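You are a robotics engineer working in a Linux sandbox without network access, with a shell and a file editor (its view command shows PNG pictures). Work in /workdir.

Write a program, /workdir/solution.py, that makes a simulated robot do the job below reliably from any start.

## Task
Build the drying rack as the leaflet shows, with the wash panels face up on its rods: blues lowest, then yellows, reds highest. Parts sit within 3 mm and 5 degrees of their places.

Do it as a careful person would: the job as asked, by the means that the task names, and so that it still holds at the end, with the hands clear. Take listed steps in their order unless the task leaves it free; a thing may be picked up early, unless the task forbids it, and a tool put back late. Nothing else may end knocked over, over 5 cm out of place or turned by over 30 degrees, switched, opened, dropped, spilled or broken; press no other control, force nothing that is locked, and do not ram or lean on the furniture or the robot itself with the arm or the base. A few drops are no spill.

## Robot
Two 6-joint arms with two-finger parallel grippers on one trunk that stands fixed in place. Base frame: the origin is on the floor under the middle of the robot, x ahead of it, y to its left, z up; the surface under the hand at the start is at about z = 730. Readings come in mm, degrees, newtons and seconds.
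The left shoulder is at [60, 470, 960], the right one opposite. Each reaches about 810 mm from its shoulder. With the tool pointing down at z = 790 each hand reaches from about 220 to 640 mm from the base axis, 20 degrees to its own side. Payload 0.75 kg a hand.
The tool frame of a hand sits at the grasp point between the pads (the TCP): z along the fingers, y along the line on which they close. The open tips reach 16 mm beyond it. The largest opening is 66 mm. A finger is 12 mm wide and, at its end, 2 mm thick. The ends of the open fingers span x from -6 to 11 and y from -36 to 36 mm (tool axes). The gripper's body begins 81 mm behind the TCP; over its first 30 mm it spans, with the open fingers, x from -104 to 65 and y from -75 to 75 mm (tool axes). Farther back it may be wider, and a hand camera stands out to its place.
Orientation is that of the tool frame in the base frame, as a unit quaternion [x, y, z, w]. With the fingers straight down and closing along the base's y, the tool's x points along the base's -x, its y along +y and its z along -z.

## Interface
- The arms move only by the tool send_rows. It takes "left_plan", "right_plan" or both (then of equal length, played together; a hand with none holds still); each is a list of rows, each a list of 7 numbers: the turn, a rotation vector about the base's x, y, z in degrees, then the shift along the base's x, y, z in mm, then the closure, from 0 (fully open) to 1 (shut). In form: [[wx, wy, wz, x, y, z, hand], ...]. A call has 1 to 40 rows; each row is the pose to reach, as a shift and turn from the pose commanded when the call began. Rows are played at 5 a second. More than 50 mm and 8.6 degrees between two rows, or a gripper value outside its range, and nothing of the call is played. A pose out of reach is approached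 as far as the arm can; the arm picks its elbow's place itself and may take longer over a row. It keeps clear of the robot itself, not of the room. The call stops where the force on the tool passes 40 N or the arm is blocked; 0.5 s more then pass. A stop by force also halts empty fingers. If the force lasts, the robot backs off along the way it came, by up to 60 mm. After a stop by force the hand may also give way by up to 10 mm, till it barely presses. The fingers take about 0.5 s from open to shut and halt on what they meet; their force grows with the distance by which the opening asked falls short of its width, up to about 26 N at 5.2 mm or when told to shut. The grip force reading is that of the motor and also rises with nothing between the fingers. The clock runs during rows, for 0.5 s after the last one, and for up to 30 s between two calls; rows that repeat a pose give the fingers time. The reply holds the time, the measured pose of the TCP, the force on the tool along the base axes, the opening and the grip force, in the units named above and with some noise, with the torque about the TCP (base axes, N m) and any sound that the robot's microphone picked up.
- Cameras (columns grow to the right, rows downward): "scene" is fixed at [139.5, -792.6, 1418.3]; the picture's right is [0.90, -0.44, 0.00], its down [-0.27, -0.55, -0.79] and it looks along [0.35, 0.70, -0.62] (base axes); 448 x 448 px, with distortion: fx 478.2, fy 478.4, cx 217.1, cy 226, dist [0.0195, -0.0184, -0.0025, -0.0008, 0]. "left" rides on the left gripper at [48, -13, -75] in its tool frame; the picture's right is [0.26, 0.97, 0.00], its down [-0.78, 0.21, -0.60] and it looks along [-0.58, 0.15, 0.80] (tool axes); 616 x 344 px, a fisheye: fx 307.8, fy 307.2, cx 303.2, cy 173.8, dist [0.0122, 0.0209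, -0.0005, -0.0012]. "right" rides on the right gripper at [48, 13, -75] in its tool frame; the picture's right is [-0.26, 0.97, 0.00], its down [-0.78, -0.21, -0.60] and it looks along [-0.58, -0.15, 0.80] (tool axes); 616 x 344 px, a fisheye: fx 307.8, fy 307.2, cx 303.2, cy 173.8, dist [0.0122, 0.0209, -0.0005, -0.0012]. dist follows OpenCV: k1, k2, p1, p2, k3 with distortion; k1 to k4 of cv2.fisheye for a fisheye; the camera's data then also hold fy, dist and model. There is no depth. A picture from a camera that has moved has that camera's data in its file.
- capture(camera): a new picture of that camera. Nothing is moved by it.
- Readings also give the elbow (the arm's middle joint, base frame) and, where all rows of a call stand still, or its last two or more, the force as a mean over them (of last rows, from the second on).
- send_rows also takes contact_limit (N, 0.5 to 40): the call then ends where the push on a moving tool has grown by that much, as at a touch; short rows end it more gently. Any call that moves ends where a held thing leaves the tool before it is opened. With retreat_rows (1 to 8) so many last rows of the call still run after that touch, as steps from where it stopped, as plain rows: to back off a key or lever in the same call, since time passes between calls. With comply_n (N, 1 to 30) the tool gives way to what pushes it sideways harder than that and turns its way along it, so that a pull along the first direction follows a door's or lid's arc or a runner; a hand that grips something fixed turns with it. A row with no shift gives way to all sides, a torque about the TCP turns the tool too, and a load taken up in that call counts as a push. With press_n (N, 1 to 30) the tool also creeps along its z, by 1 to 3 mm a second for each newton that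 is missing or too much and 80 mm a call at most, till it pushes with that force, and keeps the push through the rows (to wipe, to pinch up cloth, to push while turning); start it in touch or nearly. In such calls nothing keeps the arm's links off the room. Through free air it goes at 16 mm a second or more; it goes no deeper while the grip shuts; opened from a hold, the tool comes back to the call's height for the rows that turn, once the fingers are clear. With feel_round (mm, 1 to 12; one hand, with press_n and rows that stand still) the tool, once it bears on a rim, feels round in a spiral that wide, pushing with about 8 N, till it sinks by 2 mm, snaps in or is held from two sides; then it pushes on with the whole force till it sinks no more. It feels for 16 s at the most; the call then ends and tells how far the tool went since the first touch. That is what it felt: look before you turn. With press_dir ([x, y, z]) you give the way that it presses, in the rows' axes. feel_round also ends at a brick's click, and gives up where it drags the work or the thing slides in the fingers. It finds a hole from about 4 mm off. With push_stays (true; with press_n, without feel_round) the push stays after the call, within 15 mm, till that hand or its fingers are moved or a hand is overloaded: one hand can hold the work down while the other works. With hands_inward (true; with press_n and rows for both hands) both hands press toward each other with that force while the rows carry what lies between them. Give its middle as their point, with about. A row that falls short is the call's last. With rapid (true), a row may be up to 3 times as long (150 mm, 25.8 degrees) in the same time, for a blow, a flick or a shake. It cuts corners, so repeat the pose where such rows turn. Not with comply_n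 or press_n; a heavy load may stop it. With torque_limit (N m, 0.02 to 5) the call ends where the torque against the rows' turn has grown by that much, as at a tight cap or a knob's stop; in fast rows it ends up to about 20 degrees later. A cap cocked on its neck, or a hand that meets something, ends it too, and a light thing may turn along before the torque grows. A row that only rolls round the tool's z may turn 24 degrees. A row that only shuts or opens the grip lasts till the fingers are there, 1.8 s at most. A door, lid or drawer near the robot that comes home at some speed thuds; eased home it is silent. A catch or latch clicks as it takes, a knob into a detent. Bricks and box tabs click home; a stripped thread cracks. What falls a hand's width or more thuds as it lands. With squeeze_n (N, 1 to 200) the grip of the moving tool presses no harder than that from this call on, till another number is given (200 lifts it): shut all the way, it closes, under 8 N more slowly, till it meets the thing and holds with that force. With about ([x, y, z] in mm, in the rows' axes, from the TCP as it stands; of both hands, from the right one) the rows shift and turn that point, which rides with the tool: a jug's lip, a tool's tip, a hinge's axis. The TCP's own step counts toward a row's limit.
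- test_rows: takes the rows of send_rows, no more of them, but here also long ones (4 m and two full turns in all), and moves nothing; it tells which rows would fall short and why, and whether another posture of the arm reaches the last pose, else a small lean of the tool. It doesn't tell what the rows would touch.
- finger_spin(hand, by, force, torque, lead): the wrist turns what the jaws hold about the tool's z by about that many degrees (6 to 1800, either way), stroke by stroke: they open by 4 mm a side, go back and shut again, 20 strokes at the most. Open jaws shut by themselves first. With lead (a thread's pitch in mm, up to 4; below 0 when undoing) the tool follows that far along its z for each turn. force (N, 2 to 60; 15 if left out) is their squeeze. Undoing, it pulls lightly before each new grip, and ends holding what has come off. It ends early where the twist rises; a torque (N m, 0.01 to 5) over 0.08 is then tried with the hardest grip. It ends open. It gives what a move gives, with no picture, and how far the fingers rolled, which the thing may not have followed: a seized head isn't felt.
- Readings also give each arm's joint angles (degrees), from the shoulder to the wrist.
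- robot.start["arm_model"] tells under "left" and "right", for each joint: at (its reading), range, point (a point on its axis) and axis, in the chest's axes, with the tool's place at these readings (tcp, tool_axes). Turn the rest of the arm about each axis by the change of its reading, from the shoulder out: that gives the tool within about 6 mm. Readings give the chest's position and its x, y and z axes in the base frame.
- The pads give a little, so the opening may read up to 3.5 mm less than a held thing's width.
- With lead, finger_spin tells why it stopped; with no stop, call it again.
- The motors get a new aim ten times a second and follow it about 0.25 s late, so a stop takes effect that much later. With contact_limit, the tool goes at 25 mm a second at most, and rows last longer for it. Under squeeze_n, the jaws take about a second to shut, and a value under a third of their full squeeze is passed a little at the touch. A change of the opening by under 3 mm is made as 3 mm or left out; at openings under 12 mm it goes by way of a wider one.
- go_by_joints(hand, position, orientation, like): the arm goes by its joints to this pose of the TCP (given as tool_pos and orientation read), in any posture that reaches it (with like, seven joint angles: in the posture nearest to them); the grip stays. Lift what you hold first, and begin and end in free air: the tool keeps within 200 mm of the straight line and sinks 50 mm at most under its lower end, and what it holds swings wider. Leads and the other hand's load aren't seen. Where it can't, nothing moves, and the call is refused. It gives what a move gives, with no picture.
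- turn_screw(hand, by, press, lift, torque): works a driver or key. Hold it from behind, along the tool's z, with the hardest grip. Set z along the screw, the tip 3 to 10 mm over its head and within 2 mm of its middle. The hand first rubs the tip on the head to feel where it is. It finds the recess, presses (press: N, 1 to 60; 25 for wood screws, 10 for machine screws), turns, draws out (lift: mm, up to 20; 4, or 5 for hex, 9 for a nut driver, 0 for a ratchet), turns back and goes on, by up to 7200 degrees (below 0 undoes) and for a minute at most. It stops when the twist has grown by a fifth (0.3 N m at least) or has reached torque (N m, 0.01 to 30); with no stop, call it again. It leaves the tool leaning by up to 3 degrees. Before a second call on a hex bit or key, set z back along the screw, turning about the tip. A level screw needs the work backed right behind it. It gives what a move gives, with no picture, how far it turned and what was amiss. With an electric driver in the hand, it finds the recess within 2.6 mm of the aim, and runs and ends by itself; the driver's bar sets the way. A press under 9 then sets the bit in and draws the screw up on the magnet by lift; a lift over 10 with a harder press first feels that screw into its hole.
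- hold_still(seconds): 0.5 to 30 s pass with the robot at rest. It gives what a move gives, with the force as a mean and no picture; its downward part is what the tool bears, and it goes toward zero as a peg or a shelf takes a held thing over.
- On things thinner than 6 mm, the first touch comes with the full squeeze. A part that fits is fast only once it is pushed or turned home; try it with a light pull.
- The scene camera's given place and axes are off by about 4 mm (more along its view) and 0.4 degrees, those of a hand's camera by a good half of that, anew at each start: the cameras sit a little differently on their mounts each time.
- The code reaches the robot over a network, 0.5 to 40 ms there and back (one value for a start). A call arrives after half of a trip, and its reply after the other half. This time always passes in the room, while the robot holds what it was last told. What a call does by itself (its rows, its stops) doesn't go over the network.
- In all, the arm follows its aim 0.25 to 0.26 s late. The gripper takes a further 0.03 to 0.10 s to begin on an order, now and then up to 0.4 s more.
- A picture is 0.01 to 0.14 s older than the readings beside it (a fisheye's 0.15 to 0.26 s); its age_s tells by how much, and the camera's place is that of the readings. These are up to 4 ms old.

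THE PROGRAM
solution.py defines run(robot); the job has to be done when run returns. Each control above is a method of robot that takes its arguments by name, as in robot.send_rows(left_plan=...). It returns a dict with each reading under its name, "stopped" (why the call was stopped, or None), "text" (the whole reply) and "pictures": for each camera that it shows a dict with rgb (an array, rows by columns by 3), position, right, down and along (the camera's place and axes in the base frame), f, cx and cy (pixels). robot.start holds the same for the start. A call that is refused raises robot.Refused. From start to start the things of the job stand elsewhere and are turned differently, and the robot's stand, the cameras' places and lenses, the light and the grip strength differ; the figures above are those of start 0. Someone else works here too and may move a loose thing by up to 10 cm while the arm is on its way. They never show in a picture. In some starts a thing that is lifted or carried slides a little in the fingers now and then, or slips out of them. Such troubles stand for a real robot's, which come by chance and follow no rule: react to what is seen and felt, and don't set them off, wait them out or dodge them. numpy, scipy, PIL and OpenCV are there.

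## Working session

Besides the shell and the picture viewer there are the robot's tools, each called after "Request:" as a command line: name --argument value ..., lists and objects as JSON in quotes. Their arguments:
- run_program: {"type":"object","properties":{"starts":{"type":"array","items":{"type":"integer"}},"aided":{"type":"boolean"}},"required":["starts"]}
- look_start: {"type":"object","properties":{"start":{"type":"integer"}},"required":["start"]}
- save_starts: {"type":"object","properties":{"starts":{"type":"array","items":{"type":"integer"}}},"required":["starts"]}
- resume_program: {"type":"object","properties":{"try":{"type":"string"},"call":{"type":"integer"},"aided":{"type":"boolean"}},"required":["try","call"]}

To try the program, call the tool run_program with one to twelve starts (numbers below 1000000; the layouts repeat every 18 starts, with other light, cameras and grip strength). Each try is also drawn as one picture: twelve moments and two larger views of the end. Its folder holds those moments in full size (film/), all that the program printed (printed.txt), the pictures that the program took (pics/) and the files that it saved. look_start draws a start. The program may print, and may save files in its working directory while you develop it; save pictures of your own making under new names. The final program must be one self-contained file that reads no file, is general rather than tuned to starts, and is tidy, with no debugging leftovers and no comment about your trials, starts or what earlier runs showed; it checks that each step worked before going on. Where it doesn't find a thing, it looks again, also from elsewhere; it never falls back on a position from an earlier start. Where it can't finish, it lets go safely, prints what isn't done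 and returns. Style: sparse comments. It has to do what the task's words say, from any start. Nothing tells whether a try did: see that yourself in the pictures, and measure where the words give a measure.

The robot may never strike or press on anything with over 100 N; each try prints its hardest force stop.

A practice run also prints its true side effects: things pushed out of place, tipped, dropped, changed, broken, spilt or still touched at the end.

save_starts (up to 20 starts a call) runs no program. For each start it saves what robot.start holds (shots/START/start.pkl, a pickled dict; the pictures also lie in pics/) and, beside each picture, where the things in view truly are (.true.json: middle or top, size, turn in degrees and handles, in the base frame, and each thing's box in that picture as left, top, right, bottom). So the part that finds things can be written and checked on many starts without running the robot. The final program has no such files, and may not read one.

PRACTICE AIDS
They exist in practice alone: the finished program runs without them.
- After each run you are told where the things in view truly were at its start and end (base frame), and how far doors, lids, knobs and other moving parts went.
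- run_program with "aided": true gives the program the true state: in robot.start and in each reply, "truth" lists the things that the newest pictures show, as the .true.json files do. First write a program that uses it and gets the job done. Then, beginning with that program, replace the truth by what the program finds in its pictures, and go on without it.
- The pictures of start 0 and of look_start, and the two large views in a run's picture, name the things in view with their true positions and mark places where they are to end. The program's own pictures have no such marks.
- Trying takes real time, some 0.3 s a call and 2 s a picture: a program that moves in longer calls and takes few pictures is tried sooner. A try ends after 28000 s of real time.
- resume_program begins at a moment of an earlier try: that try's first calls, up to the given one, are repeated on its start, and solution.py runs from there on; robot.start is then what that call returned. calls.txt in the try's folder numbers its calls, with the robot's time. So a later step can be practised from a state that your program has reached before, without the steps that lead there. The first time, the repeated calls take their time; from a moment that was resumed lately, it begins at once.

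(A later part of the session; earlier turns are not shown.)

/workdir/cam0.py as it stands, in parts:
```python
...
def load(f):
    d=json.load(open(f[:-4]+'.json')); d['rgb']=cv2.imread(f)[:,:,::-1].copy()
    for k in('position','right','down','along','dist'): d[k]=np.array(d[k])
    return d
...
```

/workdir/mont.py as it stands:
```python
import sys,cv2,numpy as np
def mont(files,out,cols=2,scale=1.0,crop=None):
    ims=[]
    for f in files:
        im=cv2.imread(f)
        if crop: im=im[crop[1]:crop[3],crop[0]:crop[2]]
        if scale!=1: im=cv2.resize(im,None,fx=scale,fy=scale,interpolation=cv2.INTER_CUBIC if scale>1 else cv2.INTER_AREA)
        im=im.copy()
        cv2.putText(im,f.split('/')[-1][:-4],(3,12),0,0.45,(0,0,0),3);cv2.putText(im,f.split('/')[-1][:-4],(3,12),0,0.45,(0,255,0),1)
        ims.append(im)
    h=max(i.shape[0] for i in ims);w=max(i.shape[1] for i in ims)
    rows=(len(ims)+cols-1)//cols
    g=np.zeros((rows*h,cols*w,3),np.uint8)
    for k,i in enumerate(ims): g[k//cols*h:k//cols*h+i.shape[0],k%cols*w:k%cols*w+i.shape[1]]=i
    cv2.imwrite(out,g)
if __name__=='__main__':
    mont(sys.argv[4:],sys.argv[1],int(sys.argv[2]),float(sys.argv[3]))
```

Request:
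run_program --starts '[0,3,6]' --aided true

```text
start 0: the program ran to its end; ended at 170 s after 171 calls; force stops 0; side effects: none; picture: runs/004_start0/film.png
truly, at the start (base frame, mm): notched side middle [525.0, 120.0, 765.0], turned -90.0 degrees; rack rod middle [300.0, 240.0, 754.0], turned -90.0 degrees; ultramarine wash panel middle [364.0, -330.0, 753.0], turned -90.0 degrees; notched side middle [525.0, 168.0, 765.0], turned -90.0 degrees; rack rod middle [340.0, 240.0, 754.0], turned -90.0 degrees; phthalo blue wash panel middle [516.0, -245.0, 753.0], turned -90.0 degrees; notched side middle [525.0, 216.0, 765.0], turned -90.0 degrees; rack rod middle [380.0, 240.0, 754.0], turned -90.0 degrees; gamboge wash panel middle [364.0, -415.0, 753.0], turned -90.0 degrees; notched side middle [525.0, 264.0, 765.0], turned -90.0 degrees; rack rod middle [420.0, 240.0, 754.0], turned -90.0 degrees; lemon yellow wash panel middle [516.0, -330.0, 753.0], turned -90.0 degrees; notched side middle [562.0, 307.0, 765.0], turned 83.0 degrees; rack rod middle [300.0, -45.0, 754.0], turned -90.0 degrees; scarlet wash panel middle [516.0, -415.0, 753.0], turned -90.0 degrees; notched side middle [477.0, 426.0, 738.0], turned 6.0 degrees
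truly, at the end (base frame, mm): notched side middle [525.0, 120.0, 765.0], turned -90.0 degrees; rack rod middle [300.0, 240.0, 754.0], turned -90.0 degrees; ultramarine wash panel middle [364.0, -330.0, 753.0], turned -90.0 degrees; notched side middle [525.0, 168.0, 765.0], turned -90.0 degrees; rack rod middle [340.0, 240.0, 754.0], turned -90.0 degrees; phthalo blue wash panel middle [516.0, -245.0, 753.0], turned -90.0 degrees; notched side middle [525.0, 216.0, 765.0], turned -90.0 degrees; rack rod middle [380.0, 240.0, 754.0], turned -90.0 degrees; gamboge wash panel middle [364.0, -415.0, 753.0], turned -90.0 degrees; notched side middle [525.0, 264.0, 765.0], turned -90.0 degrees; rack rod middle [420.0, 240.0, 754.0], turned -90.0 degrees; lemon yellow wash panel middle [516.0, -330.0, 753.0], turned -90.0 degrees; notched side middle [562.0, 307.0, 765.0], turned 83.0 degrees; rack rod middle [300.0, -45.0, 754.0], turned -90.0 degrees; scarlet wash panel middle [516.0, -415.0, 753.0], turned -90.0 degrees; notched side middle [477.0, 426.0, 738.0], turned 6.0 degrees
d fall short': 'row 2 (row 2: the arm is stretched; short by 209.0 mm and 0.0 degrees; no clear posture reaches the last pose from here)', 'truth': [{'name': 'notched side', 'centre': [525.0, 120.0, 765.0], 'size': [16.0, 130.0, 47.0], 'yaw': -90.0, 'tilt': 0, 'foot_top_z': [742.0, 789.0]}, {'name': 'rack rod', 'centre': [300.0, 240.0, 754.0], 'size': [212.0, 10.0, 10.0], 'yaw': -90.0, 'tilt': 6, 'foot_top_z': [748.0, 759.0]}, {'name': 'ultramarine wash panel', 'centre': [364.0, -330.0, 753.0], 'size': [52.0, 116.0, 4.0], 'yaw': -90.0, 'tilt': 0, 'foot_top_z': [751.0, 755.0]}, {'name': 'notched side', 'centre': [525.0, 168.0, 765.0], 'size': [16.0, 130.0, 47.0], 'yaw': -90.0, 'tilt': 0, 'foot_top_z':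 [742.0, 789.0]}, {'name': 'rack rod', 'centre': [340.0, 240.0, 754.0], 'size': [212.0, 10.0, 10.0], 'yaw': -90.0, 'tilt': 6, 'foot_top_z': [748.0, 759.0]}, {'name': 'phthalo blue wash panel', 'centre': [516.0, -245.0, 753.0], 'size': [52.0, 116.0, 4.0], 'yaw': -90.0, 'tilt': 0, 'foot_top_z': [751.0, 755.0]}, {'name': 'notched side', 'centre': [525.0, 216.0, 765.0], 'size': [16.0, 130.0, 47.0], 'yaw': -90.0, 'tilt': 0, 'foot_top_z': [742.0, 789.0]}, {'name': 'rack rod', 'centre': [380.0, 240.0, 754.0], 'size': [212.0, 10.0, 10.0], 'yaw': -90.0, 'tilt': 6, 'foot_top_z': [748.0, 759.0]}, {'name': 'gamboge wash panel', 'centre': [364.0, -415.0, 753.0], 'size': [52.0, 116.0, 4.0], 'yaw': -90.0, 'tilt': 0, 'foot_top_z': [751.0, 755.0]}, {'name': 'notched side', 'centre': [525.0, 264.0, 765.0], 'size': [16.0, 130.0, 47.0], 'yaw': -90.0, 'tilt': 0, 'foot_top_z': [742.0, 789.0]}, {'name': 'rack rod', 'centre': [420.0, 240.0, 754.0], 'size': [212.0, 10.0, 10.0], 'yaw': -90.0, 'tilt': 6, 'foot_top_z': [748.0, 759.0]}, {'name': 'lemon yellow wash panel', 'centre': [516.0, -330.0, 753.0], 'size': [52.0, 116.0, 4.0], 'yaw': -90.0, 'tilt': 0, 'foot_top_z': [751.0, 755.0]}, {'name': 'notched side', 'centre': [562.0, 307.0, 765.0], 'size': [16.0, 130.0, 47.0], 'yaw': 83.0, 'tilt': 0, 'foot_top_z': [742.0, 789.0]}, {'name': 'rack rod', 'centre': [300.0, -45.0, 754.0], 'size': [212.0, 10.0, 10.0], 'yaw': -90.0, 'tilt': 6, 'foot_top_z': [748.0, 759.0]}, {'name': 'scarlet wash panel', 'centre': [516.0, -415.0, 753.0], 'size': [52.0, 116.0, 4.0], 'yaw': -90.0, 'tilt': 0, 'foot_top_z': [751.0, 755.0]}, {'name': 'notched side', 'centre': [477.0, 426.0, 738.0], 'size': [16.0, 130.0, 47.0], 'yaw': 6.0, 'tilt': 90, 'foot_top_z': [730.0, 746.0]}], 'pictures': {}}
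time 106.00638747215271

start 3: the program ran to its end; ended at 172 s after 171 calls; force stops 0; side effects: none; picture: runs/004_start3/film.png
truly, at the start (base frame, mm): notched side middle [625.0, 120.0, 765.0], turned -90.0 degrees; rack rod middle [400.0, 240.0, 754.0], turned -90.0 degrees; ultramarine wash panel middle [464.0, -330.0, 753.0], turned -90.0 degrees; notched side middle [625.0, 168.0, 765.0], turned -90.0 degrees; rack rod middle [440.0, 240.0, 754.0], turned -90.0 degrees; phthalo blue wash panel middle [616.0, -245.0, 753.0], turned -90.0 degrees; notched side middle [625.0, 216.0, 765.0], turned -90.0 degrees; rack rod middle [480.0, 240.0, 754.0], turned -90.0 degrees; gamboge wash panel middle [464.0, -415.0, 753.0], turned -90.0 degrees; notched side middle [625.0, 264.0, 765.0], turned -90.0 degrees; rack rod middle [520.0, 240.0, 754.0], turned -90.0 degrees; lemon yellow wash panel middle [616.0, -330.0, 753.0], turned -90.0 degrees; notched side middle [625.0, 312.0, 765.0], turned -90.0 degrees; rack rod middle [400.0, -45.0, 754.0], turned -90.0 degrees; scarlet wash panel middle [616.0, -415.0, 753.0], turned -90.0 degrees; notched side middle [625.0, 360.0, 765.0], turned -90.0 degrees
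truly, at the end (base frame, mm): notched side middle [625.0, 120.0, 765.0], turned -90.0 degrees; rack rod middle [400.0, 240.0, 754.0], turned -90.0 degrees; ultramarine wash panel middle [464.0, -330.0, 753.0], turned -90.0 degrees; notched side middle [625.0, 168.0, 765.0], turned -90.0 degrees; rack rod middle [440.0, 240.0, 754.0], turned -90.0 degrees; phthalo blue wash panel middle [616.0, -245.0, 753.0], turned -90.0 degrees; notched side middle [625.0, 216.0, 765.0], turned -90.0 degrees; rack rod middle [480.0, 240.0, 754.0], turned -90.0 degrees; gamboge wash panel middle [464.0, -415.0, 753.0], turned -90.0 degrees; notched side middle [625.0, 264.0, 765.0], turned -90.0 degrees; rack rod middle [520.0, 240.0, 754.0], turned -90.0 degrees; lemon yellow wash panel middle [616.0, -330.0, 753.0], turned -90.0 degrees; notched side middle [625.0, 312.0, 765.0], turned -90.0 degrees; rack rod middle [400.0, -45.0, 754.0], turned -90.0 degrees; scarlet wash panel middle [616.0, -415.0, 753.0], turned -90.0 degrees; notched side middle [625.0, 360.0, 765.0], turned -90.0 degrees
fall short': 'row 2 (row 2: the arm is stretched; short by 209.0 mm and 0.0 degrees; no clear posture reaches the last pose from here)', 'truth': [{'name': 'notched side', 'centre': [625.0, 120.0, 765.0], 'size': [16.0, 130.0, 47.0], 'yaw': -90.0, 'tilt': 0, 'foot_top_z': [742.0, 789.0]}, {'name': 'rack rod', 'centre': [400.0, 240.0, 754.0], 'size': [212.0, 10.0, 10.0], 'yaw': -90.0, 'tilt': 6, 'foot_top_z': [748.0, 759.0]}, {'name': 'ultramarine wash panel', 'centre': [464.0, -330.0, 753.0], 'size': [52.0, 116.0, 4.0], 'yaw': -90.0, 'tilt': 0, 'foot_top_z': [751.0, 755.0]}, {'name': 'notched side', 'centre': [625.0, 168.0, 765.0], 'size': [16.0, 130.0, 47.0], 'yaw': -90.0, 'tilt': 0, 'foot_top_z':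 [742.0, 789.0]}, {'name': 'rack rod', 'centre': [440.0, 240.0, 754.0], 'size': [212.0, 10.0, 10.0], 'yaw': -90.0, 'tilt': 6, 'foot_top_z': [748.0, 759.0]}, {'name': 'phthalo blue wash panel', 'centre': [616.0, -245.0, 753.0], 'size': [52.0, 116.0, 4.0], 'yaw': -90.0, 'tilt': 0, 'foot_top_z': [751.0, 755.0]}, {'name': 'notched side', 'centre': [625.0, 216.0, 765.0], 'size': [16.0, 130.0, 47.0], 'yaw': -90.0, 'tilt': 0, 'foot_top_z': [742.0, 789.0]}, {'name': 'rack rod', 'centre': [480.0, 240.0, 754.0], 'size': [212.0, 10.0, 10.0], 'yaw': -90.0, 'tilt': 6, 'foot_top_z': [748.0, 759.0]}, {'name': 'gamboge wash panel', 'centre': [464.0, -415.0, 753.0], 'size': [52.0, 116.0, 4.0], 'yaw': -90.0, 'tilt': 0, 'foot_top_z': [751.0, 755.0]}, {'name': 'notched side', 'centre': [625.0, 264.0, 765.0], 'size': [16.0, 130.0, 47.0], 'yaw': -90.0, 'tilt': 0, 'foot_top_z': [742.0, 789.0]}, {'name': 'rack rod', 'centre': [520.0, 240.0, 754.0], 'size': [212.0, 10.0, 10.0], 'yaw': -90.0, 'tilt': 6, 'foot_top_z': [748.0, 759.0]}, {'name': 'lemon yellow wash panel', 'centre': [616.0, -330.0, 753.0], 'size': [52.0, 116.0, 4.0], 'yaw': -90.0, 'tilt': 0, 'foot_top_z': [751.0, 755.0]}, {'name': 'notched side', 'centre': [625.0, 312.0, 765.0], 'size': [16.0, 130.0, 47.0], 'yaw': -90.0, 'tilt': 0, 'foot_top_z': [742.0, 789.0]}, {'name': 'rack rod', 'centre': [400.0, -45.0, 754.0], 'size': [212.0, 10.0, 10.0], 'yaw': -90.0, 'tilt': 6, 'foot_top_z': [748.0, 759.0]}, {'name': 'scarlet wash panel', 'centre': [616.0, -415.0, 753.0], 'size': [52.0, 116.0, 4.0], 'yaw': -90.0, 'tilt': 0, 'foot_top_z': [751.0, 755.0]}, {'name': 'notched side', 'centre': [625.0, 360.0, 765.0], 'size': [16.0, 130.0, 47.0], 'yaw': -90.0, 'tilt': 0, 'foot_top_z': [742.0, 789.0]}], 'pictures': {}}
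time 106.29229307174683

start 6: the program ran to its end; ended at 169 s after 171 calls; force stops 0; side effects: none; picture: runs/004_start6/film.png
truly, at the start (base frame, mm): notched side middle [575.0, 170.0, 765.0], turned -90.0 degrees; rack rod middle [350.0, 290.0, 754.0], turned -90.0 degrees; ultramarine wash panel middle [414.0, -280.0, 753.0], turned -90.0 degrees; notched side middle [575.0, 218.0, 765.0], turned -90.0 degrees; rack rod middle [390.0, 290.0, 754.0], turned -90.0 degrees; phthalo blue wash panel middle [566.0, -195.0, 753.0], turned -90.0 degrees; notched side middle [575.0, 266.0, 765.0], turned -90.0 degrees; rack rod middle [430.0, 290.0, 754.0], turned -90.0 degrees; gamboge wash panel middle [414.0, -365.0, 753.0], turned -90.0 degrees; notched side middle [575.0, 314.0, 765.0], turned -90.0 degrees; rack rod middle [470.0, 290.0, 754.0], turned -90.0 degrees; lemon yellow wash panel middle [566.0, -280.0, 753.0], turned -90.0 degrees; notched side middle [575.0, 362.0, 765.0], turned -90.0 degrees; rack rod middle [350.0, 5.0, 754.0], turned -90.0 degrees; scarlet wash panel middle [566.0, -365.0, 753.0], turned -90.0 degrees; notched side middle [575.0, 410.0, 765.0], turned -90.0 degrees
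truly, at the end (base frame, mm): notched side middle [575.0, 170.0, 765.0], turned -90.0 degrees; rack rod middle [350.0, 290.0, 754.0], turned -90.0 degrees; ultramarine wash panel middle [414.0, -280.0, 753.0], turned -90.0 degrees; notched side middle [575.0, 218.0, 765.0], turned -90.0 degrees; rack rod middle [390.0, 290.0, 754.0], turned -90.0 degrees; phthalo blue wash panel middle [566.0, -195.0, 753.0], turned -90.0 degrees; notched side middle [575.0, 266.0, 765.0], turned -90.0 degrees; rack rod middle [430.0, 290.0, 754.0], turned -90.0 degrees; gamboge wash panel middle [414.0, -365.0, 753.0], turned -90.0 degrees; notched side middle [575.0, 314.0, 765.0], turned -90.0 degrees; rack rod middle [470.0, 290.0, 754.0], turned -90.0 degrees; lemon yellow wash panel middle [566.0, -280.0, 753.0], turned -90.0 degrees; notched side middle [575.0, 362.0, 765.0], turned -90.0 degrees; rack rod middle [350.0, 5.0, 754.0], turned -90.0 degrees; scarlet wash panel middle [566.0, -365.0, 753.0], turned -90.0 degrees; notched side middle [575.0, 410.0, 765.0], turned -90.0 degrees
ld fall short': 'row 2 (row 2: the arm is stretched; short by 208.0 mm and 0.0 degrees; no clear posture reaches the last pose from here)', 'truth': [{'name': 'notched side', 'centre': [575.0, 170.0, 765.0], 'size': [16.0, 130.0, 47.0], 'yaw': -90.0, 'tilt': 0, 'foot_top_z': [742.0, 789.0]}, {'name': 'rack rod', 'centre': [350.0, 290.0, 754.0], 'size': [212.0, 10.0, 10.0], 'yaw': -90.0, 'tilt': 6, 'foot_top_z': [748.0, 759.0]}, {'name': 'ultramarine wash panel', 'centre': [414.0, -280.0, 753.0], 'size': [52.0, 116.0, 4.0], 'yaw': -90.0, 'tilt': 0, 'foot_top_z': [751.0, 755.0]}, {'name': 'notched side', 'centre': [575.0, 218.0, 765.0], 'size': [16.0, 130.0, 47.0], 'yaw': -90.0, 'tilt': 0, 'foot_top_z':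 [742.0, 789.0]}, {'name': 'rack rod', 'centre': [390.0, 290.0, 754.0], 'size': [212.0, 10.0, 10.0], 'yaw': -90.0, 'tilt': 6, 'foot_top_z': [748.0, 759.0]}, {'name': 'phthalo blue wash panel', 'centre': [566.0, -195.0, 753.0], 'size': [52.0, 116.0, 4.0], 'yaw': -90.0, 'tilt': 0, 'foot_top_z': [751.0, 755.0]}, {'name': 'notched side', 'centre': [575.0, 266.0, 765.0], 'size': [16.0, 130.0, 47.0], 'yaw': -90.0, 'tilt': 0, 'foot_top_z': [742.0, 789.0]}, {'name': 'rack rod', 'centre': [430.0, 290.0, 754.0], 'size': [212.0, 10.0, 10.0], 'yaw': -90.0, 'tilt': 6, 'foot_top_z': [748.0, 759.0]}, {'name': 'gamboge wash panel', 'centre': [414.0, -365.0, 753.0], 'size': [52.0, 116.0, 4.0], 'yaw': -90.0, 'tilt': 0, 'foot_top_z': [751.0, 755.0]}, {'name': 'notched side', 'centre': [575.0, 314.0, 765.0], 'size': [16.0, 130.0, 47.0], 'yaw': -90.0, 'tilt': 0, 'foot_top_z': [742.0, 789.0]}, {'name': 'rack rod', 'centre': [470.0, 290.0, 754.0], 'size': [212.0, 10.0, 10.0], 'yaw': -90.0, 'tilt': 6, 'foot_top_z': [748.0, 759.0]}, {'name': 'lemon yellow wash panel', 'centre': [566.0, -280.0, 753.0], 'size': [52.0, 116.0, 4.0], 'yaw': -90.0, 'tilt': 0, 'foot_top_z': [751.0, 755.0]}, {'name': 'notched side', 'centre': [575.0, 362.0, 765.0], 'size': [16.0, 130.0, 47.0], 'yaw': -90.0, 'tilt': 0, 'foot_top_z': [742.0, 789.0]}, {'name': 'rack rod', 'centre': [350.0, 5.0, 754.0], 'size': [212.0, 10.0, 10.0], 'yaw': -90.0, 'tilt': 6, 'foot_top_z': [748.0, 759.0]}, {'name': 'scarlet wash panel', 'centre': [566.0, -365.0, 753.0], 'size': [52.0, 116.0, 4.0], 'yaw': -90.0, 'tilt': 0, 'foot_top_z': [751.0, 755.0]}, {'name': 'notched side', 'centre': [575.0, 410.0, 765.0], 'size': [16.0, 130.0, 47.0], 'yaw': -90.0, 'tilt': 0, 'foot_top_z': [742.0, 789.0]}], 'pictures': {}}
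time 105.2629165649414
```

```bash
ls /workdir/runs/*
```

```text
/workdir/runs/002_start2:
pics

/workdir/runs/003_start0:
calls.txt
film
film.png
pics
printed.txt
solution.py

/workdir/runs/004_start0:
calls.txt
film
film.png
log.pkl
pics
printed.txt
solution.py

/workdir/runs/004_start3:
calls.txt
film
film.png
log.pkl
pics
printed.txt
solution.py

/workdir/runs/004_start6:
calls.txt
film
film.png
log.pkl
pics
printed.txt
solution.py
```

```bash
cd /workdir
cut -c1-110 runs/004_start0/printed.txt | sed -n '2,14p;25,64p'
```

```text
right [ 330 -400 1020] err [0.9 0.8 5.3] [0.7 0.5 0. ] F [2.4, 0.1, -0.2] 66.0 None
left [442.4 312.2 873. ] err [-0.2 -2.   4.8] [-0.9  0.8 -0.8] F [1.6, -0.2, 1.3] 66.0 None
left [405.9 253.8 887.3] err [-3.5  2.1  1.4] [-0.3  0.2 -0.3] F [-2.3, 2.0, -0.5] 66.0 None
left [380.7  64.4 927.5] err [-0.9  2.1 -1.4] [-0.   0.2  0. ] F [-4.0, 4.6, -1.7] 66.0 None
left [347.9 160.3 901.3] err [-1.1  1.2 -4.8] [0.4 0.4 0.4] F [3.8, -3.7, -0.6] 66.0 None
left [369.6 265.1 921.5] err [-2.  -2.1 -1.1] [-0.4  1.3 -0.1] F [2.2, -2.8, -0.7] 66.0 None
left [378.3  -0.6 937. ] err [-2.5  1.2 -4.9] [ 0.4  1.2 -0.9] F [-1.6, 3.7, -0.1] 66.0 None
left [394.8 -27.4 918.1] err [-4.1  1.  -4.1] [ 0.7 -0.2 -0.7] F [-3.6, 5.3, -0.8] 66.0 None
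left [383.  200.2 932.5] err [ 0.3 -0.3 -1.9] [ 0.6  0.  -0.5] F [1.3, -1.7, 0.4] 66.0 None
left [505.4 288.8 919.4] err [-2.2 -0.1 -0.8] [-0.2  0.4  0.5] F [-4.4, 1.9, 0.1] 66.0 None
left [361.2 197.9 894.2] err [-0.3  0.9 -1.1] [ 0.   0.2 -0.4] F [1.9, -1.8, -0.3] 66.0 None
left [513.5 197.6 932.9] err [-3.5  1.  -2.7] [-0.3  0.3  0.3] F [-3.6, 2.5, 0.0] 66.0 None
left [457.3 272.3 925.4] err [-1.4 -2.1 -5.1] [ 0.   2.6 -0.2] F [3.8, -2.5, 0.0] 66.0 None
left [400 200 900] err [-1.1 -2.3 -2.2] [0.2 0.3 0. ] F [2.0, -2.1, -0.9] 66.0 None
left [401. 200. 900.] err [-2.3 -2.3 -1.9] [0.2 0.3 0. ] F [1.6, -1.5, 0.1] 66.0 None
left [402. 200. 900.] err [-2.8 -1.8 -1.9] [0.1 0.3 0. ] F [1.5, -1.8, -0.1] 66.0 None
left [403. 200. 900.] err [-3.4 -1.  -1.9] [0.1 0.3 0. ] F [-0.1, -1.1, -0.4] 66.0 None
left [404. 200. 900.] err [-3.4 -0.4 -1.9] [0.1 0.3 0. ] F [-0.1, -0.3, -0.1] 66.0 None
left [406. 200. 900.] err [-4.8  0.8 -1.4] [0.2 0.3 0. ] F [-2.0, 1.3, -0.6] 66.0 None
left [408. 200. 900.] err [-4.5  0.2  0.5] [0.  0.1 0. ] F [-2.3, 1.3, 0.1] 66.0 None
left [407. 200. 900.] err [-3.4  0.2  0.5] [0.  0.1 0. ] F [-1.1, 0.7, 0.7] 66.0 None
left [406. 200. 900.] err [-2.3  0.1  0.5] [0.  0.1 0. ] F [0.2, -0.2, 0.6] 66.0 None
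left [405. 200. 900.] err [-1.1  0.   0.5] [-0.1  0.   0. ] F [1.7, -1.4, -0.4] 66.0 None
left [403. 200. 900.] err [0.8 0.1 0. ] [-0.1  0.   0. ] F [1.6, -1.4, 0.3] 66.0 None
left [401. 200. 900.] err [ 1.2  1.5 -2.4] [0.1 0.3 0. ] F [3.3, -2.3, 0.5] 66.0 None
left [399. 200. 900.] err [ 1.8  1.  -3.3] [0.2 0.3 0. ] F [2.8, -2.7, -1.1] 66.0 None
left [397. 200. 900.] err [ 1.1  1.9 -3.4] [0.3 0.5 0. ] F [2.5, -1.6, -0.6] 66.0 None
left [397. 201. 900.] err [ 0.6  1.1 -3.5] [0.3 0.5 0. ] F [2.7, -3.1, -0.9] 66.0 None
left [397. 202. 900.] err [ 0.1  0.3 -3.5] [0.3 0.5 0. ] F [2.4, -2.1, -0.6] 66.0 None
left [397. 203. 900.] err [-0.5  0.  -4.4] [0.3 0.5 0. ] F [2.6, -2.4, 0.5] 66.0 None
left [397. 204. 900.] err [-1.4 -0.1 -4. ] [0.3 0.5 0. ] F [2.4, -2.6, -0.5] 66.0 None
left [397. 206. 900.] err [-2.2 -1.1 -3.5] [0.3 0.5 0. ] F [2.1, -2.2, -0.2] 66.0 None
left [397. 208. 900.] err [-1.6 -1.7 -4. ] [0.3 0.5 0.1] F [1.8, -2.8, 0.5] 66.0 None
left [397. 207. 900.] err [-1.6 -0.6 -3.7] [0.3 0.5 0.1] F [1.9, -2.0, -0.4] 66.0 None
left [397. 206. 900.] err [-1.6  0.5 -3.7] [0.3 0.5 0.1] F [3.0, -1.1, -0.2] 66.0 None
left [397. 205. 900.] err [-1.8  1.6 -3.6] [0.3 0.5 0.1] F [0.1, -1.6, -0.6] 66.0 None
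left [397. 203. 900.] err [-2.1  3.7 -3.5] [0.3 0.6 0.1] F [-1.6, 1.1, -0.5] 66.0 None
left [397. 201. 900.] err [-1.9  3.8 -2.4] [0.2 0.5 0. ] F [-1.5, 1.3, -1.1] 66.0 None
left [397. 199. 900.] err [-2.1  4.1 -1.1] [0.1 0.3 0. ] F [-1.4, 1.1, -0.4] 66.0 None
left [397. 197. 900.] err [-2.7  4.8 -0.8] [0.1 0.3 0. ] F [-2.4, 1.3, -0.1] 66.0 None
left [397. 197. 901.] err [-1.8  3.8 -0.4] [0.  0.1 0. ] F [-0.2, 2.2, 0.0] 66.0 None
left [397. 197. 902.] err [-2.2  3.3 -1.1] [0.  0.2 0. ] F [-2.1, 1.5, 0.0] 66.0 None
left [397. 197. 903.] err [-2.3  3.2 -1.1] [0.1 0.3 0. ] F [-1.3, 2.0, -0.1] 66.0 None
left [397. 197. 904.] err [-2.4  3.3 -2. ] [0.2 0.3 0. ] F [-1.7, 0.5, -0.7] 66.0 None
left [397. 197. 906.] err [-2.5  3.4 -3.3] [0.3 0.5 0. ] F [-1.8, 2.9, 0.3] 66.0 None
left [397. 197. 908.] err [-3.   3.6 -4.6] [0.3 0.7 0. ] F [-1.5, 0.4, -1.3] 66.0 None
left [397. 197. 907.] err [-2.9  3.5 -3.4] [0.3 0.6 0. ] F [-1.5, 0.9, 0.1] 66.0 None
left [397. 197. 906.] err [-2.5  3.1 -2.3] [0.3 0.5 0. ] F [-0.9, 0.7, -1.3] 66.0 None
left [397. 197. 905.] err [-1.9  2.8 -1.1] [0.2 0.3 0. ] F [0.0, -0.2, -0.1] 66.0 None
left [397. 197. 903.] err [-0.8  2.   1. ] [0.  0.1 0. ] F [-0.3, -0.1, 0.1] 66.0 None
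left [397. 197. 901.] err [-0.1  1.3  2.9] [-0.2 -0.1  0. ] F [-0.2, 0.7, 0.8] 66.0 None
left [397. 197. 899.] err [0.4 0.4 4.8] [-0.3 -0.5  0. ] F [-1.0, 0.8, 0.9] 66.0 None
left [397. 197. 897.] err [1.2 0.2 5.5] [-0.5 -0.5  0. ] F [0.1, 0.4, 1.6] 66.0 None
```

```bash
cd /workdir; python3 mont.py v/a.png 4 0.55 $(ls runs/004_start0/pics/*left.png | tail -n +2| head -12) $(ls runs/004_start0/pics/*right.png | tail -n +2| head -12)
```

```text
(no output)
```

View /workdir/v/a.png

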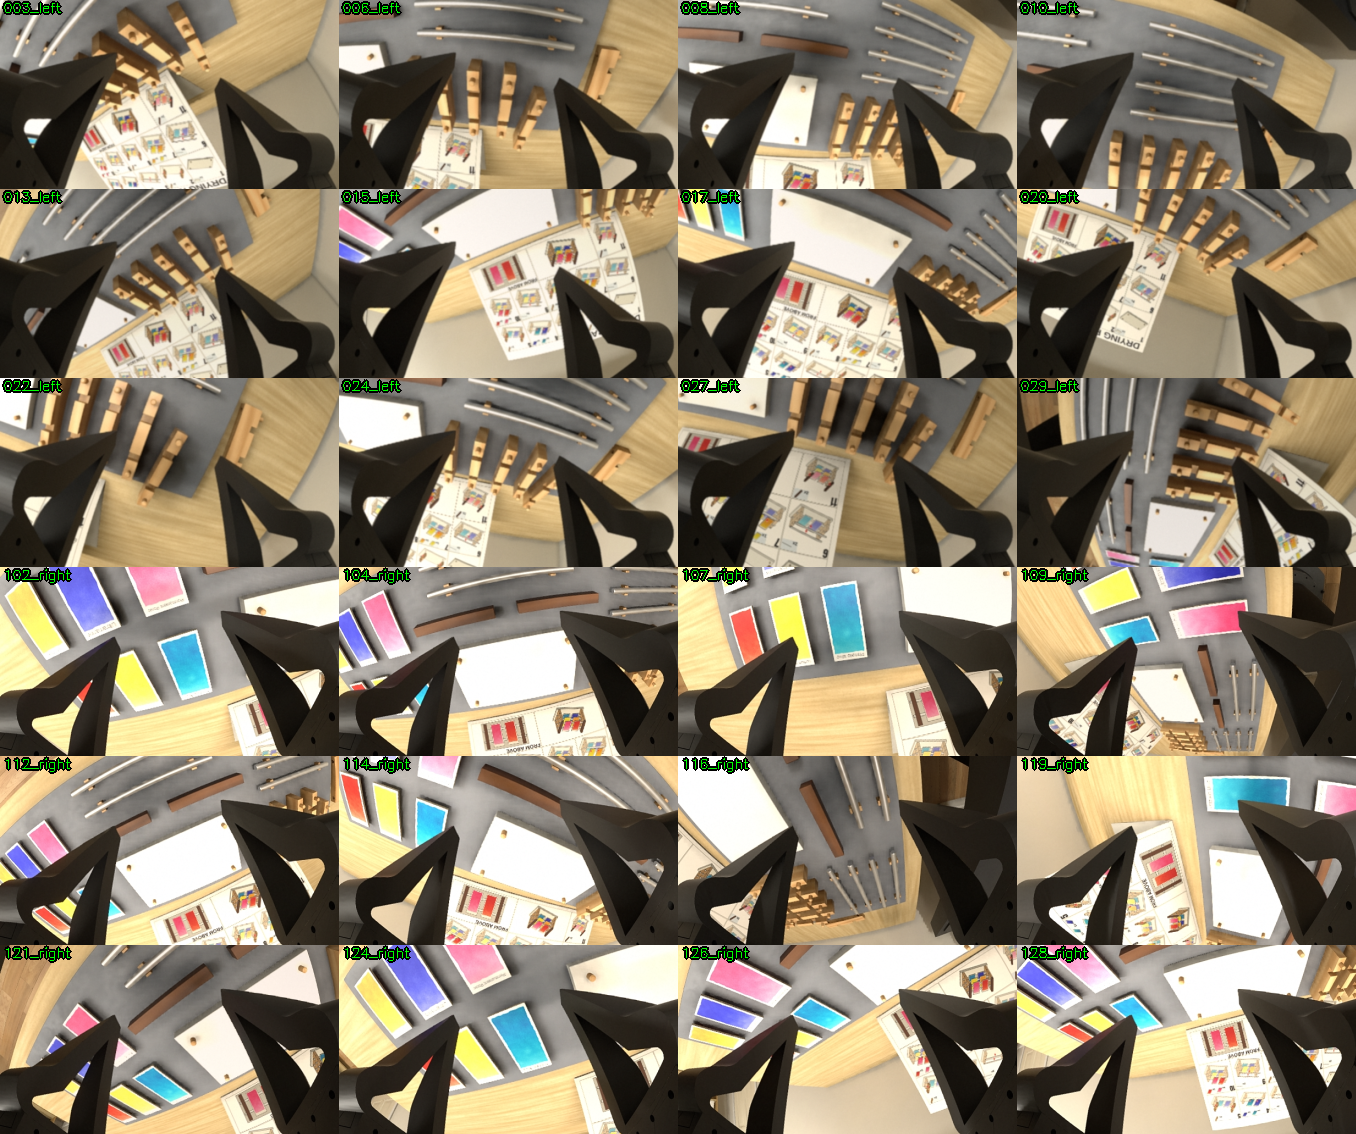

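```bash
cd /workdir; cat > src/geo.py <<'EOF'
import numpy as np
import cv2
from scipy.spatial.transform import Rotation

X, Y, Z = np.eye(3)


def rot(vec):
    return Rotation.from_rotvec(vec, degrees=True).as_matrix()


def rotvec(R):
    return Rotation.from_matrix(R).as_rotvec(degrees=True)


def pose(p=(0, 0, 0), R=np.eye(3)):
    T = np.eye(4)
    T[:3, :3], T[:3, 3] = R, p
    return T


def inv(T):
    return pose(-T[:3, :3].T @ T[:3, 3], T[:3, :3].T)


def apply(T, P):
    return np.asarray(P, float) @ T[:3, :3].T + T[:3, 3]


def unit(v):
    return v / np.maximum(np.linalg.norm(v, axis=-1, keepdims=True), 1e-9)


def nudged(T, d):
    """T shifted by d[:3] and turned about its own origin by d[3:], in the outer axes."""
    return pose(T[:3, 3] + d[:3], rot(d[3:]) @ T[:3, :3])


def gap(A, B):
    """The nudge that takes B to A."""
    return np.r_[A[:3, 3] - B[:3, 3], rotvec(A[:3, :3] @ B[:3, :3].T)]


class Lens:
    def __init__(self, pic):
        self.f = np.array([pic['f'], pic.get('fy', pic['f'])])
        self.c = np.array([pic['cx'], pic['cy']])
        self.k = np.array(pic.get('dist', np.zeros(5)), float)
        self.fisheye = pic.get('model') == 'fisheye'
        self.h, self.w = pic['rgb'].shape[:2]

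    def project(self, P):
        x, y, z = P[..., 0], P[..., 1], P[..., 2]
        k = self.k
        if self.fisheye:
            r = np.hypot(x, y) + 1e-9
            a = np.arctan2(r, z)
            b = np.minimum(a * a, 2.5)
            s = a * (1 + b * (k[0] + b * (k[1] + b * (k[2] + b * k[3])))) / r
            u, v = x * s, y * s
        else:
            z = np.maximum(z, 1.0)
            x, y = x / z, y / z
            b = np.minimum(x * x + y * y, 1.2)
            s = 1 + b * (k[0] + b * (k[1] + b * k[4]))
            u = x * s + 2 * k[2] * x * y + k[3] * (b + 2 * x * x)
            v = y * s + k[2] * (b + 2 * y * y) + 2 * k[3] * x * y
        return np.stack([u, v], -1) * self.f + self.c

    def rays(self, uv):
        K = np.array([[self.f[0], 0, self.c[0]], [0, self.f[1], self.c[1]], [0, 0, 1]])
        undo = cv2.fisheye.undistortPoints if self.fisheye else cv2.undistortPoints
        n = undo(np.array(uv, float).reshape(-1, 1, 2), K, self.k).reshape(-1, 2)
        return unit(np.c_[n, np.ones(len(n))])

    def inside(self, uv, margin=0):
        return ((uv[..., 0] >= margin) & (uv[..., 0] <= self.w - 1 - margin)
                & (uv[..., 1] >= margin) & (uv[..., 1] <= self.h - 1 - margin))


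def camera_pose(pic):
    R = np.stack([pic['right'], pic['down'], pic['along']], 1)
    return pose(pic['position'], Rotation.from_matrix(R).as_matrix())
EOF
cat > cal1.py <<'EOF'
import sys; sys.path.insert(0,'src')
from geo import *
import pickle
np.set_printoptions(precision=2,suppress=True,linewidth=200)
def fk(m,q):
    T=np.eye(4)
    for a,p,d in zip(m['axis'],m['point'],np.array(q)-m['at']):
        a=np.array(a);p=np.array(p)
        if not a.any(): continue
        R=rot(unit(a)*d);T=T@pose(p-R@p,R)
    return pose((0,0,960))@T@pose(m['tcp'],Rotation.from_matrix(np.array(m['tool_axes']).T).as_matrix())
def jac(m,q):
    T=fk(m,q);return np.stack([gap(fk(m,np.array(q)+np.eye(7)[j]*.01),T)/.01 for j in (0,1,3,4,5,6)],1)
def tool(o,h): return pose(o[h+'_tool_pos'],Rotation.from_quat(o[h+'_orientation']).as_matrix())
if __name__=='__main__':
  for run in ['004_start0','004_start3']:
    st,LOG=pickle.load(open(f'runs/{run}/log.pkl','rb'))
    last={}
    k=0
    for e in LOG:
        if e[0]=='go':
            h=e[1];o=e[4];m=st['arm_model'][h];q=np.array(o[h+'_joint angles'])
            T=tool(o,h);J=jac(m,q)
            dq=np.linalg.solve(J,gap(pose(e[2],e[3]),T))
            mv=(q-last.get(h,q))[[0,1,3,4,5,6]];last[h]=q
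            k+=1
            if k<10 or (24<k<45 and run=='004_start0') or 64<k<70: print(h[0],'fkerr',np.abs(gap(T,fk(m,q))).max().round(2),'cmd-q',dq,'moved',mv.round(1))
        elif k<4 or 64<k<67:
            print('cam in tool',gap(inv(tool(e[3],e[1]))@camera_pose(e[2]),np.eye(4)))
EOF
python3 cal1.py
```

```text
r fkerr 0.21 cmd-q [ 0.44 -0.25  1.25 -0.78 -1.28  0.53] moved [0. 0. 0. 0. 0. 0.]
l fkerr 0.17 cmd-q [ 0.53  0.65  0.59 -5.08 -0.47  5.56] moved [0. 0. 0. 0. 0. 0.]
cam in tool [ 47.63 -12.45 -74.41 -31.16 -24.01  72.25]
l fkerr 0.17 cmd-q [ 0.17  0.76 -0.86 -0.41  0.03  0.61] moved [  3.2   8.4 -20.9  30.   36.6  21. ]
cam in tool [ 47.67 -12.57 -74.64 -31.12 -23.94  72.42]
l fkerr 0.49 cmd-q [ 0.12  0.78 -1.79 -0.09  0.88  0.18] moved [ 18.   34.5 -65.5   4.7  47.2  26.3]
l fkerr 0.53 cmd-q [ 0.05 -0.34 -0.53 -0.07  0.4  -0.23] moved [ -7.7 -16.9  39.1   5.3 -14.5  -7.3]
l fkerr 0.37 cmd-q [ 0.18 -0.37  0.49 -1.57 -0.62  1.16] moved [ -1.  -29.7  37.9 -26.8 -38.2 -44.1]
l fkerr 0.13 cmd-q [ 0.22  0.08 -0.68 -1.26  0.4   1.38] moved [ 24.3  31.9 -48.1 -13.   11.8  37.1]
l fkerr 0.36 cmd-q [-0.43  0.54 -1.81  0.46  0.82  0.11] moved [ -4.7  11.6 -21.   16.2  10.4  32.4]
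l fkerr 0.4 cmd-q [-0.06 -0.35  0.08  0.2  -0.04  0.46] moved [ -9.8 -41.2  68.3 -21.1 -32.3  15.7]
l fkerr 0.27 cmd-q [-0.41 -0.33  0.13 -0.04 -0.21 -0.39] moved [0.  0.  0.1 0.  0.  0. ]
l fkerr 0.3 cmd-q [-0.36 -0.17 -0.13 -0.14 -0.04 -0.3 ] moved [-0.1  0.   0.   0.   0.  -0.1]
l fkerr 0.28 cmd-q [-0.32 -0.   -0.4  -0.14  0.06 -0.27] moved [-0.1  0.   0.   0.   0.  -0.1]
l fkerr 0.31 cmd-q [-0.26  0.07 -0.5  -0.14  0.1  -0.21] moved [-0.2  0.   0.   0.   0.  -0.1]
l fkerr 0.38 cmd-q [-0.29  0.38 -0.9  -0.04  0.11 -0.28] moved [-0.2  0.  -0.1  0.   0.2 -0.2]
l fkerr 0.68 cmd-q [-0.31  0.62 -0.88 -0.08  0.17 -0.28] moved [-0.1  0.  -0.6  0.   0.2 -0.1]
l fkerr 0.68 cmd-q [-0.22  0.47 -0.64 -0.08  0.08 -0.19] moved [ 0.   0.   0.   0.  -0.1 -0.1]
l fkerr 0.68 cmd-q [-0.14  0.31 -0.39 -0.08 -0.01 -0.11] moved [0. 0. 0. 0. 0. 0.]
l fkerr 0.68 cmd-q [-0.05  0.23 -0.26 -0.1   0.1  -0.01] moved [ 0.   0.   0.   0.  -0.1  0. ]
l fkerr 0.22 cmd-q [ 0.12 -0.06  0.09 -0.1   0.04  0.16] moved [ 0.   0.   0.2  0.  -0.1  0. ]
l fkerr 0.23 cmd-q [ 0.31 -0.39  0.12 -0.13 -0.07  0.36] moved [ 0.   0.   0.5  0.  -0.2  0. ]
l fkerr 0.34 cmd-q [ 0.27 -0.64  0.33 -0.03 -0.1   0.28] moved [ 0.2  0.   0.2  0.  -0.1  0.2]
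l fkerr 0.18 cmd-q [ 0.29 -0.56  0.16 -0.01 -0.18  0.3 ] moved [ 0.1 -0.3  0.5  0.   0.   0.1]
l fkerr 0.54 cmd-q [ 0.17 -0.58  0.18 -0.01 -0.18  0.18] moved [ 0.  -0.1  0.1  0.  -0.1  0. ]
l fkerr 0.35 cmd-q [ 0.05 -0.6   0.21 -0.02 -0.18  0.05] moved [ 0.  -0.1  0.2  0.   0.   0. ]
l fkerr 0.17 cmd-q [-0.03 -0.62  0.06 -0.02 -0.01 -0.03] moved [ 0.   0.   0.3  0.  -0.2  0. ]
l fkerr 0.25 cmd-q [-0.12 -0.48 -0.08 -0.02 -0.01 -0.11] moved [ 0.  -0.3  0.3  0.  -0.1  0. ]
l fkerr 0.34 cmd-q [-0.29 -0.44 -0.04 -0.02 -0.09 -0.28] moved [-0.1 -0.2  0.3  0.  -0.1  0. ]
l fkerr 0.26 cmd-q [-0.3  -0.62  0.14 -0.02 -0.09 -0.41] moved [-0.2 -0.1  0.2  0.  -0.1 -0.2]
l fkerr 0.17 cmd-q [-0.19 -0.49 -0.02 -0.02 -0.07 -0.3 ] moved [0. 0. 0. 0. 0. 0.]
r fkerr 0.05 cmd-q [ 0.44  1.1  -1.37 -0.67  0.5   1.07] moved [ 18.3  34.4 -10.4  -0.5 -24.2  20.5]
cam in tool [ 47.87  12.3  -74.15 -25.63 -33.48 100.78]
r fkerr 0.43 cmd-q [ 0.02  1.06 -1.5  -0.1   0.41  0.06] moved [ 21.1  14.  -33.5   0.9  18.2  12.9]
cam in tool [ 48.    12.37 -73.94 -25.6  -33.4  100.78]
r fkerr 0.26 cmd-q [ 0.38  0.98 -1.57 -0.66  0.48 -0.38] moved [-27.5  12.9 -22.6   2.6  26.3 -26.5]
r fkerr 0.11 cmd-q [ 0.34 -0.51  1.31 -1.87 -2.47  1.9 ] moved [  4.8 -51.6  81.1 -10.7 -56.6 -76.9]
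r fkerr 0.34 cmd-q [ 0.12  0.91 -1.52  0.44  0.48  0.2 ] moved [ 23.9  34.8 -53.2  10.9  24.4 116.2]
r fkerr 0.14 cmd-q [ 0.41 -0.21  1.08 -0.47 -1.34  0.35] moved [0. 0. 0. 0. 0. 0.]
l fkerr 0.29 cmd-q [ 0.46  0.51  0.22 -4.24 -0.54  4.25] moved [0. 0. 0. 0. 0. 0.]
cam in tool [ 47.7  -13.16 -74.79 -31.21 -23.96  72.5 ]
l fkerr 0.33 cmd-q [ 0.56  0.89 -1.75 -0.88  0.55  1.08] moved [  3.2   9.1 -22.7  22.5  39.8  28.1]
cam in tool [ 47.84 -12.72 -74.8  -31.09 -24.02  72.58]
l fkerr 0.31 cmd-q [ 0.04  1.53 -2.86 -0.1   1.41  0.11] moved [ 10.3  17.6 -30.3   8.   36.4  20.8]
l fkerr 0.23 cmd-q [ 0.31 -0.83  0.38 -1.7  -0.85  1.21] moved [ -2.9 -30.2  45.  -23.5 -45.8 -49.1]
l fkerr 0.66 cmd-q [ 0.47  1.03 -2.37 -1.13  0.76  1.01] moved [ 24.3  29.6 -49.  -12.4  12.4  36.1]
l fkerr 0.29 cmd-q [-0.1  -1.21 -0.14  0.39  0.77 -0.07] moved [-15.4 -28.3  49.9  -3.4 -26.   47. ]
l fkerr 0.35 cmd-q [-0.03  0.89 -1.65 -0.54  0.77  0.32] moved [ -2.5   2.8  -1.9  18.1   6.4 -23.7]
l fkerr 0.21 cmd-q [ 0.11 -0.62  0.42 -1.03 -1.78  0.04] moved [ -18.    15.4  -32.7   13.7   30.3 -118.3]
r fkerr 0.64 cmd-q [-0.56  1.   -2.17  0.46  1.05 -0.32] moved [ 32.2  55.3 -47.6  -3.6  -5.4  57.4]
cam in tool [ 48.19  13.42 -74.11 -25.61 -33.43 100.91]
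r fkerr 0.13 cmd-q [-0.15 -1.18  0.36 -0.24 -0.2  -0.52] moved [-13.8  -2.4   5.   -2.4  -0.8 -27.4]
cam in tool [ 47.85  13.2  -74.14 -25.7  -33.42 100.96]
r fkerr 0.12 cmd-q [-0.07 -0.67 -0.59  0.26  0.61  0.36] moved [ 19.6  -7.8  13.7 -28.2 -18.1  48.9]
r fkerr 0.58 cmd-q [ 0.25 -0.62 -0.56  0.03  0.53 -0.11] moved [  1.8  -0.1   2.2  -0.4  -1.6 -18.4]
r fkerr 0.22 cmd-q [ 0.2  -0.53  0.99 -1.45 -2.74  0.95] moved [ -23.1    4.5   -8.    33.1   -3.4 -139.8]
```

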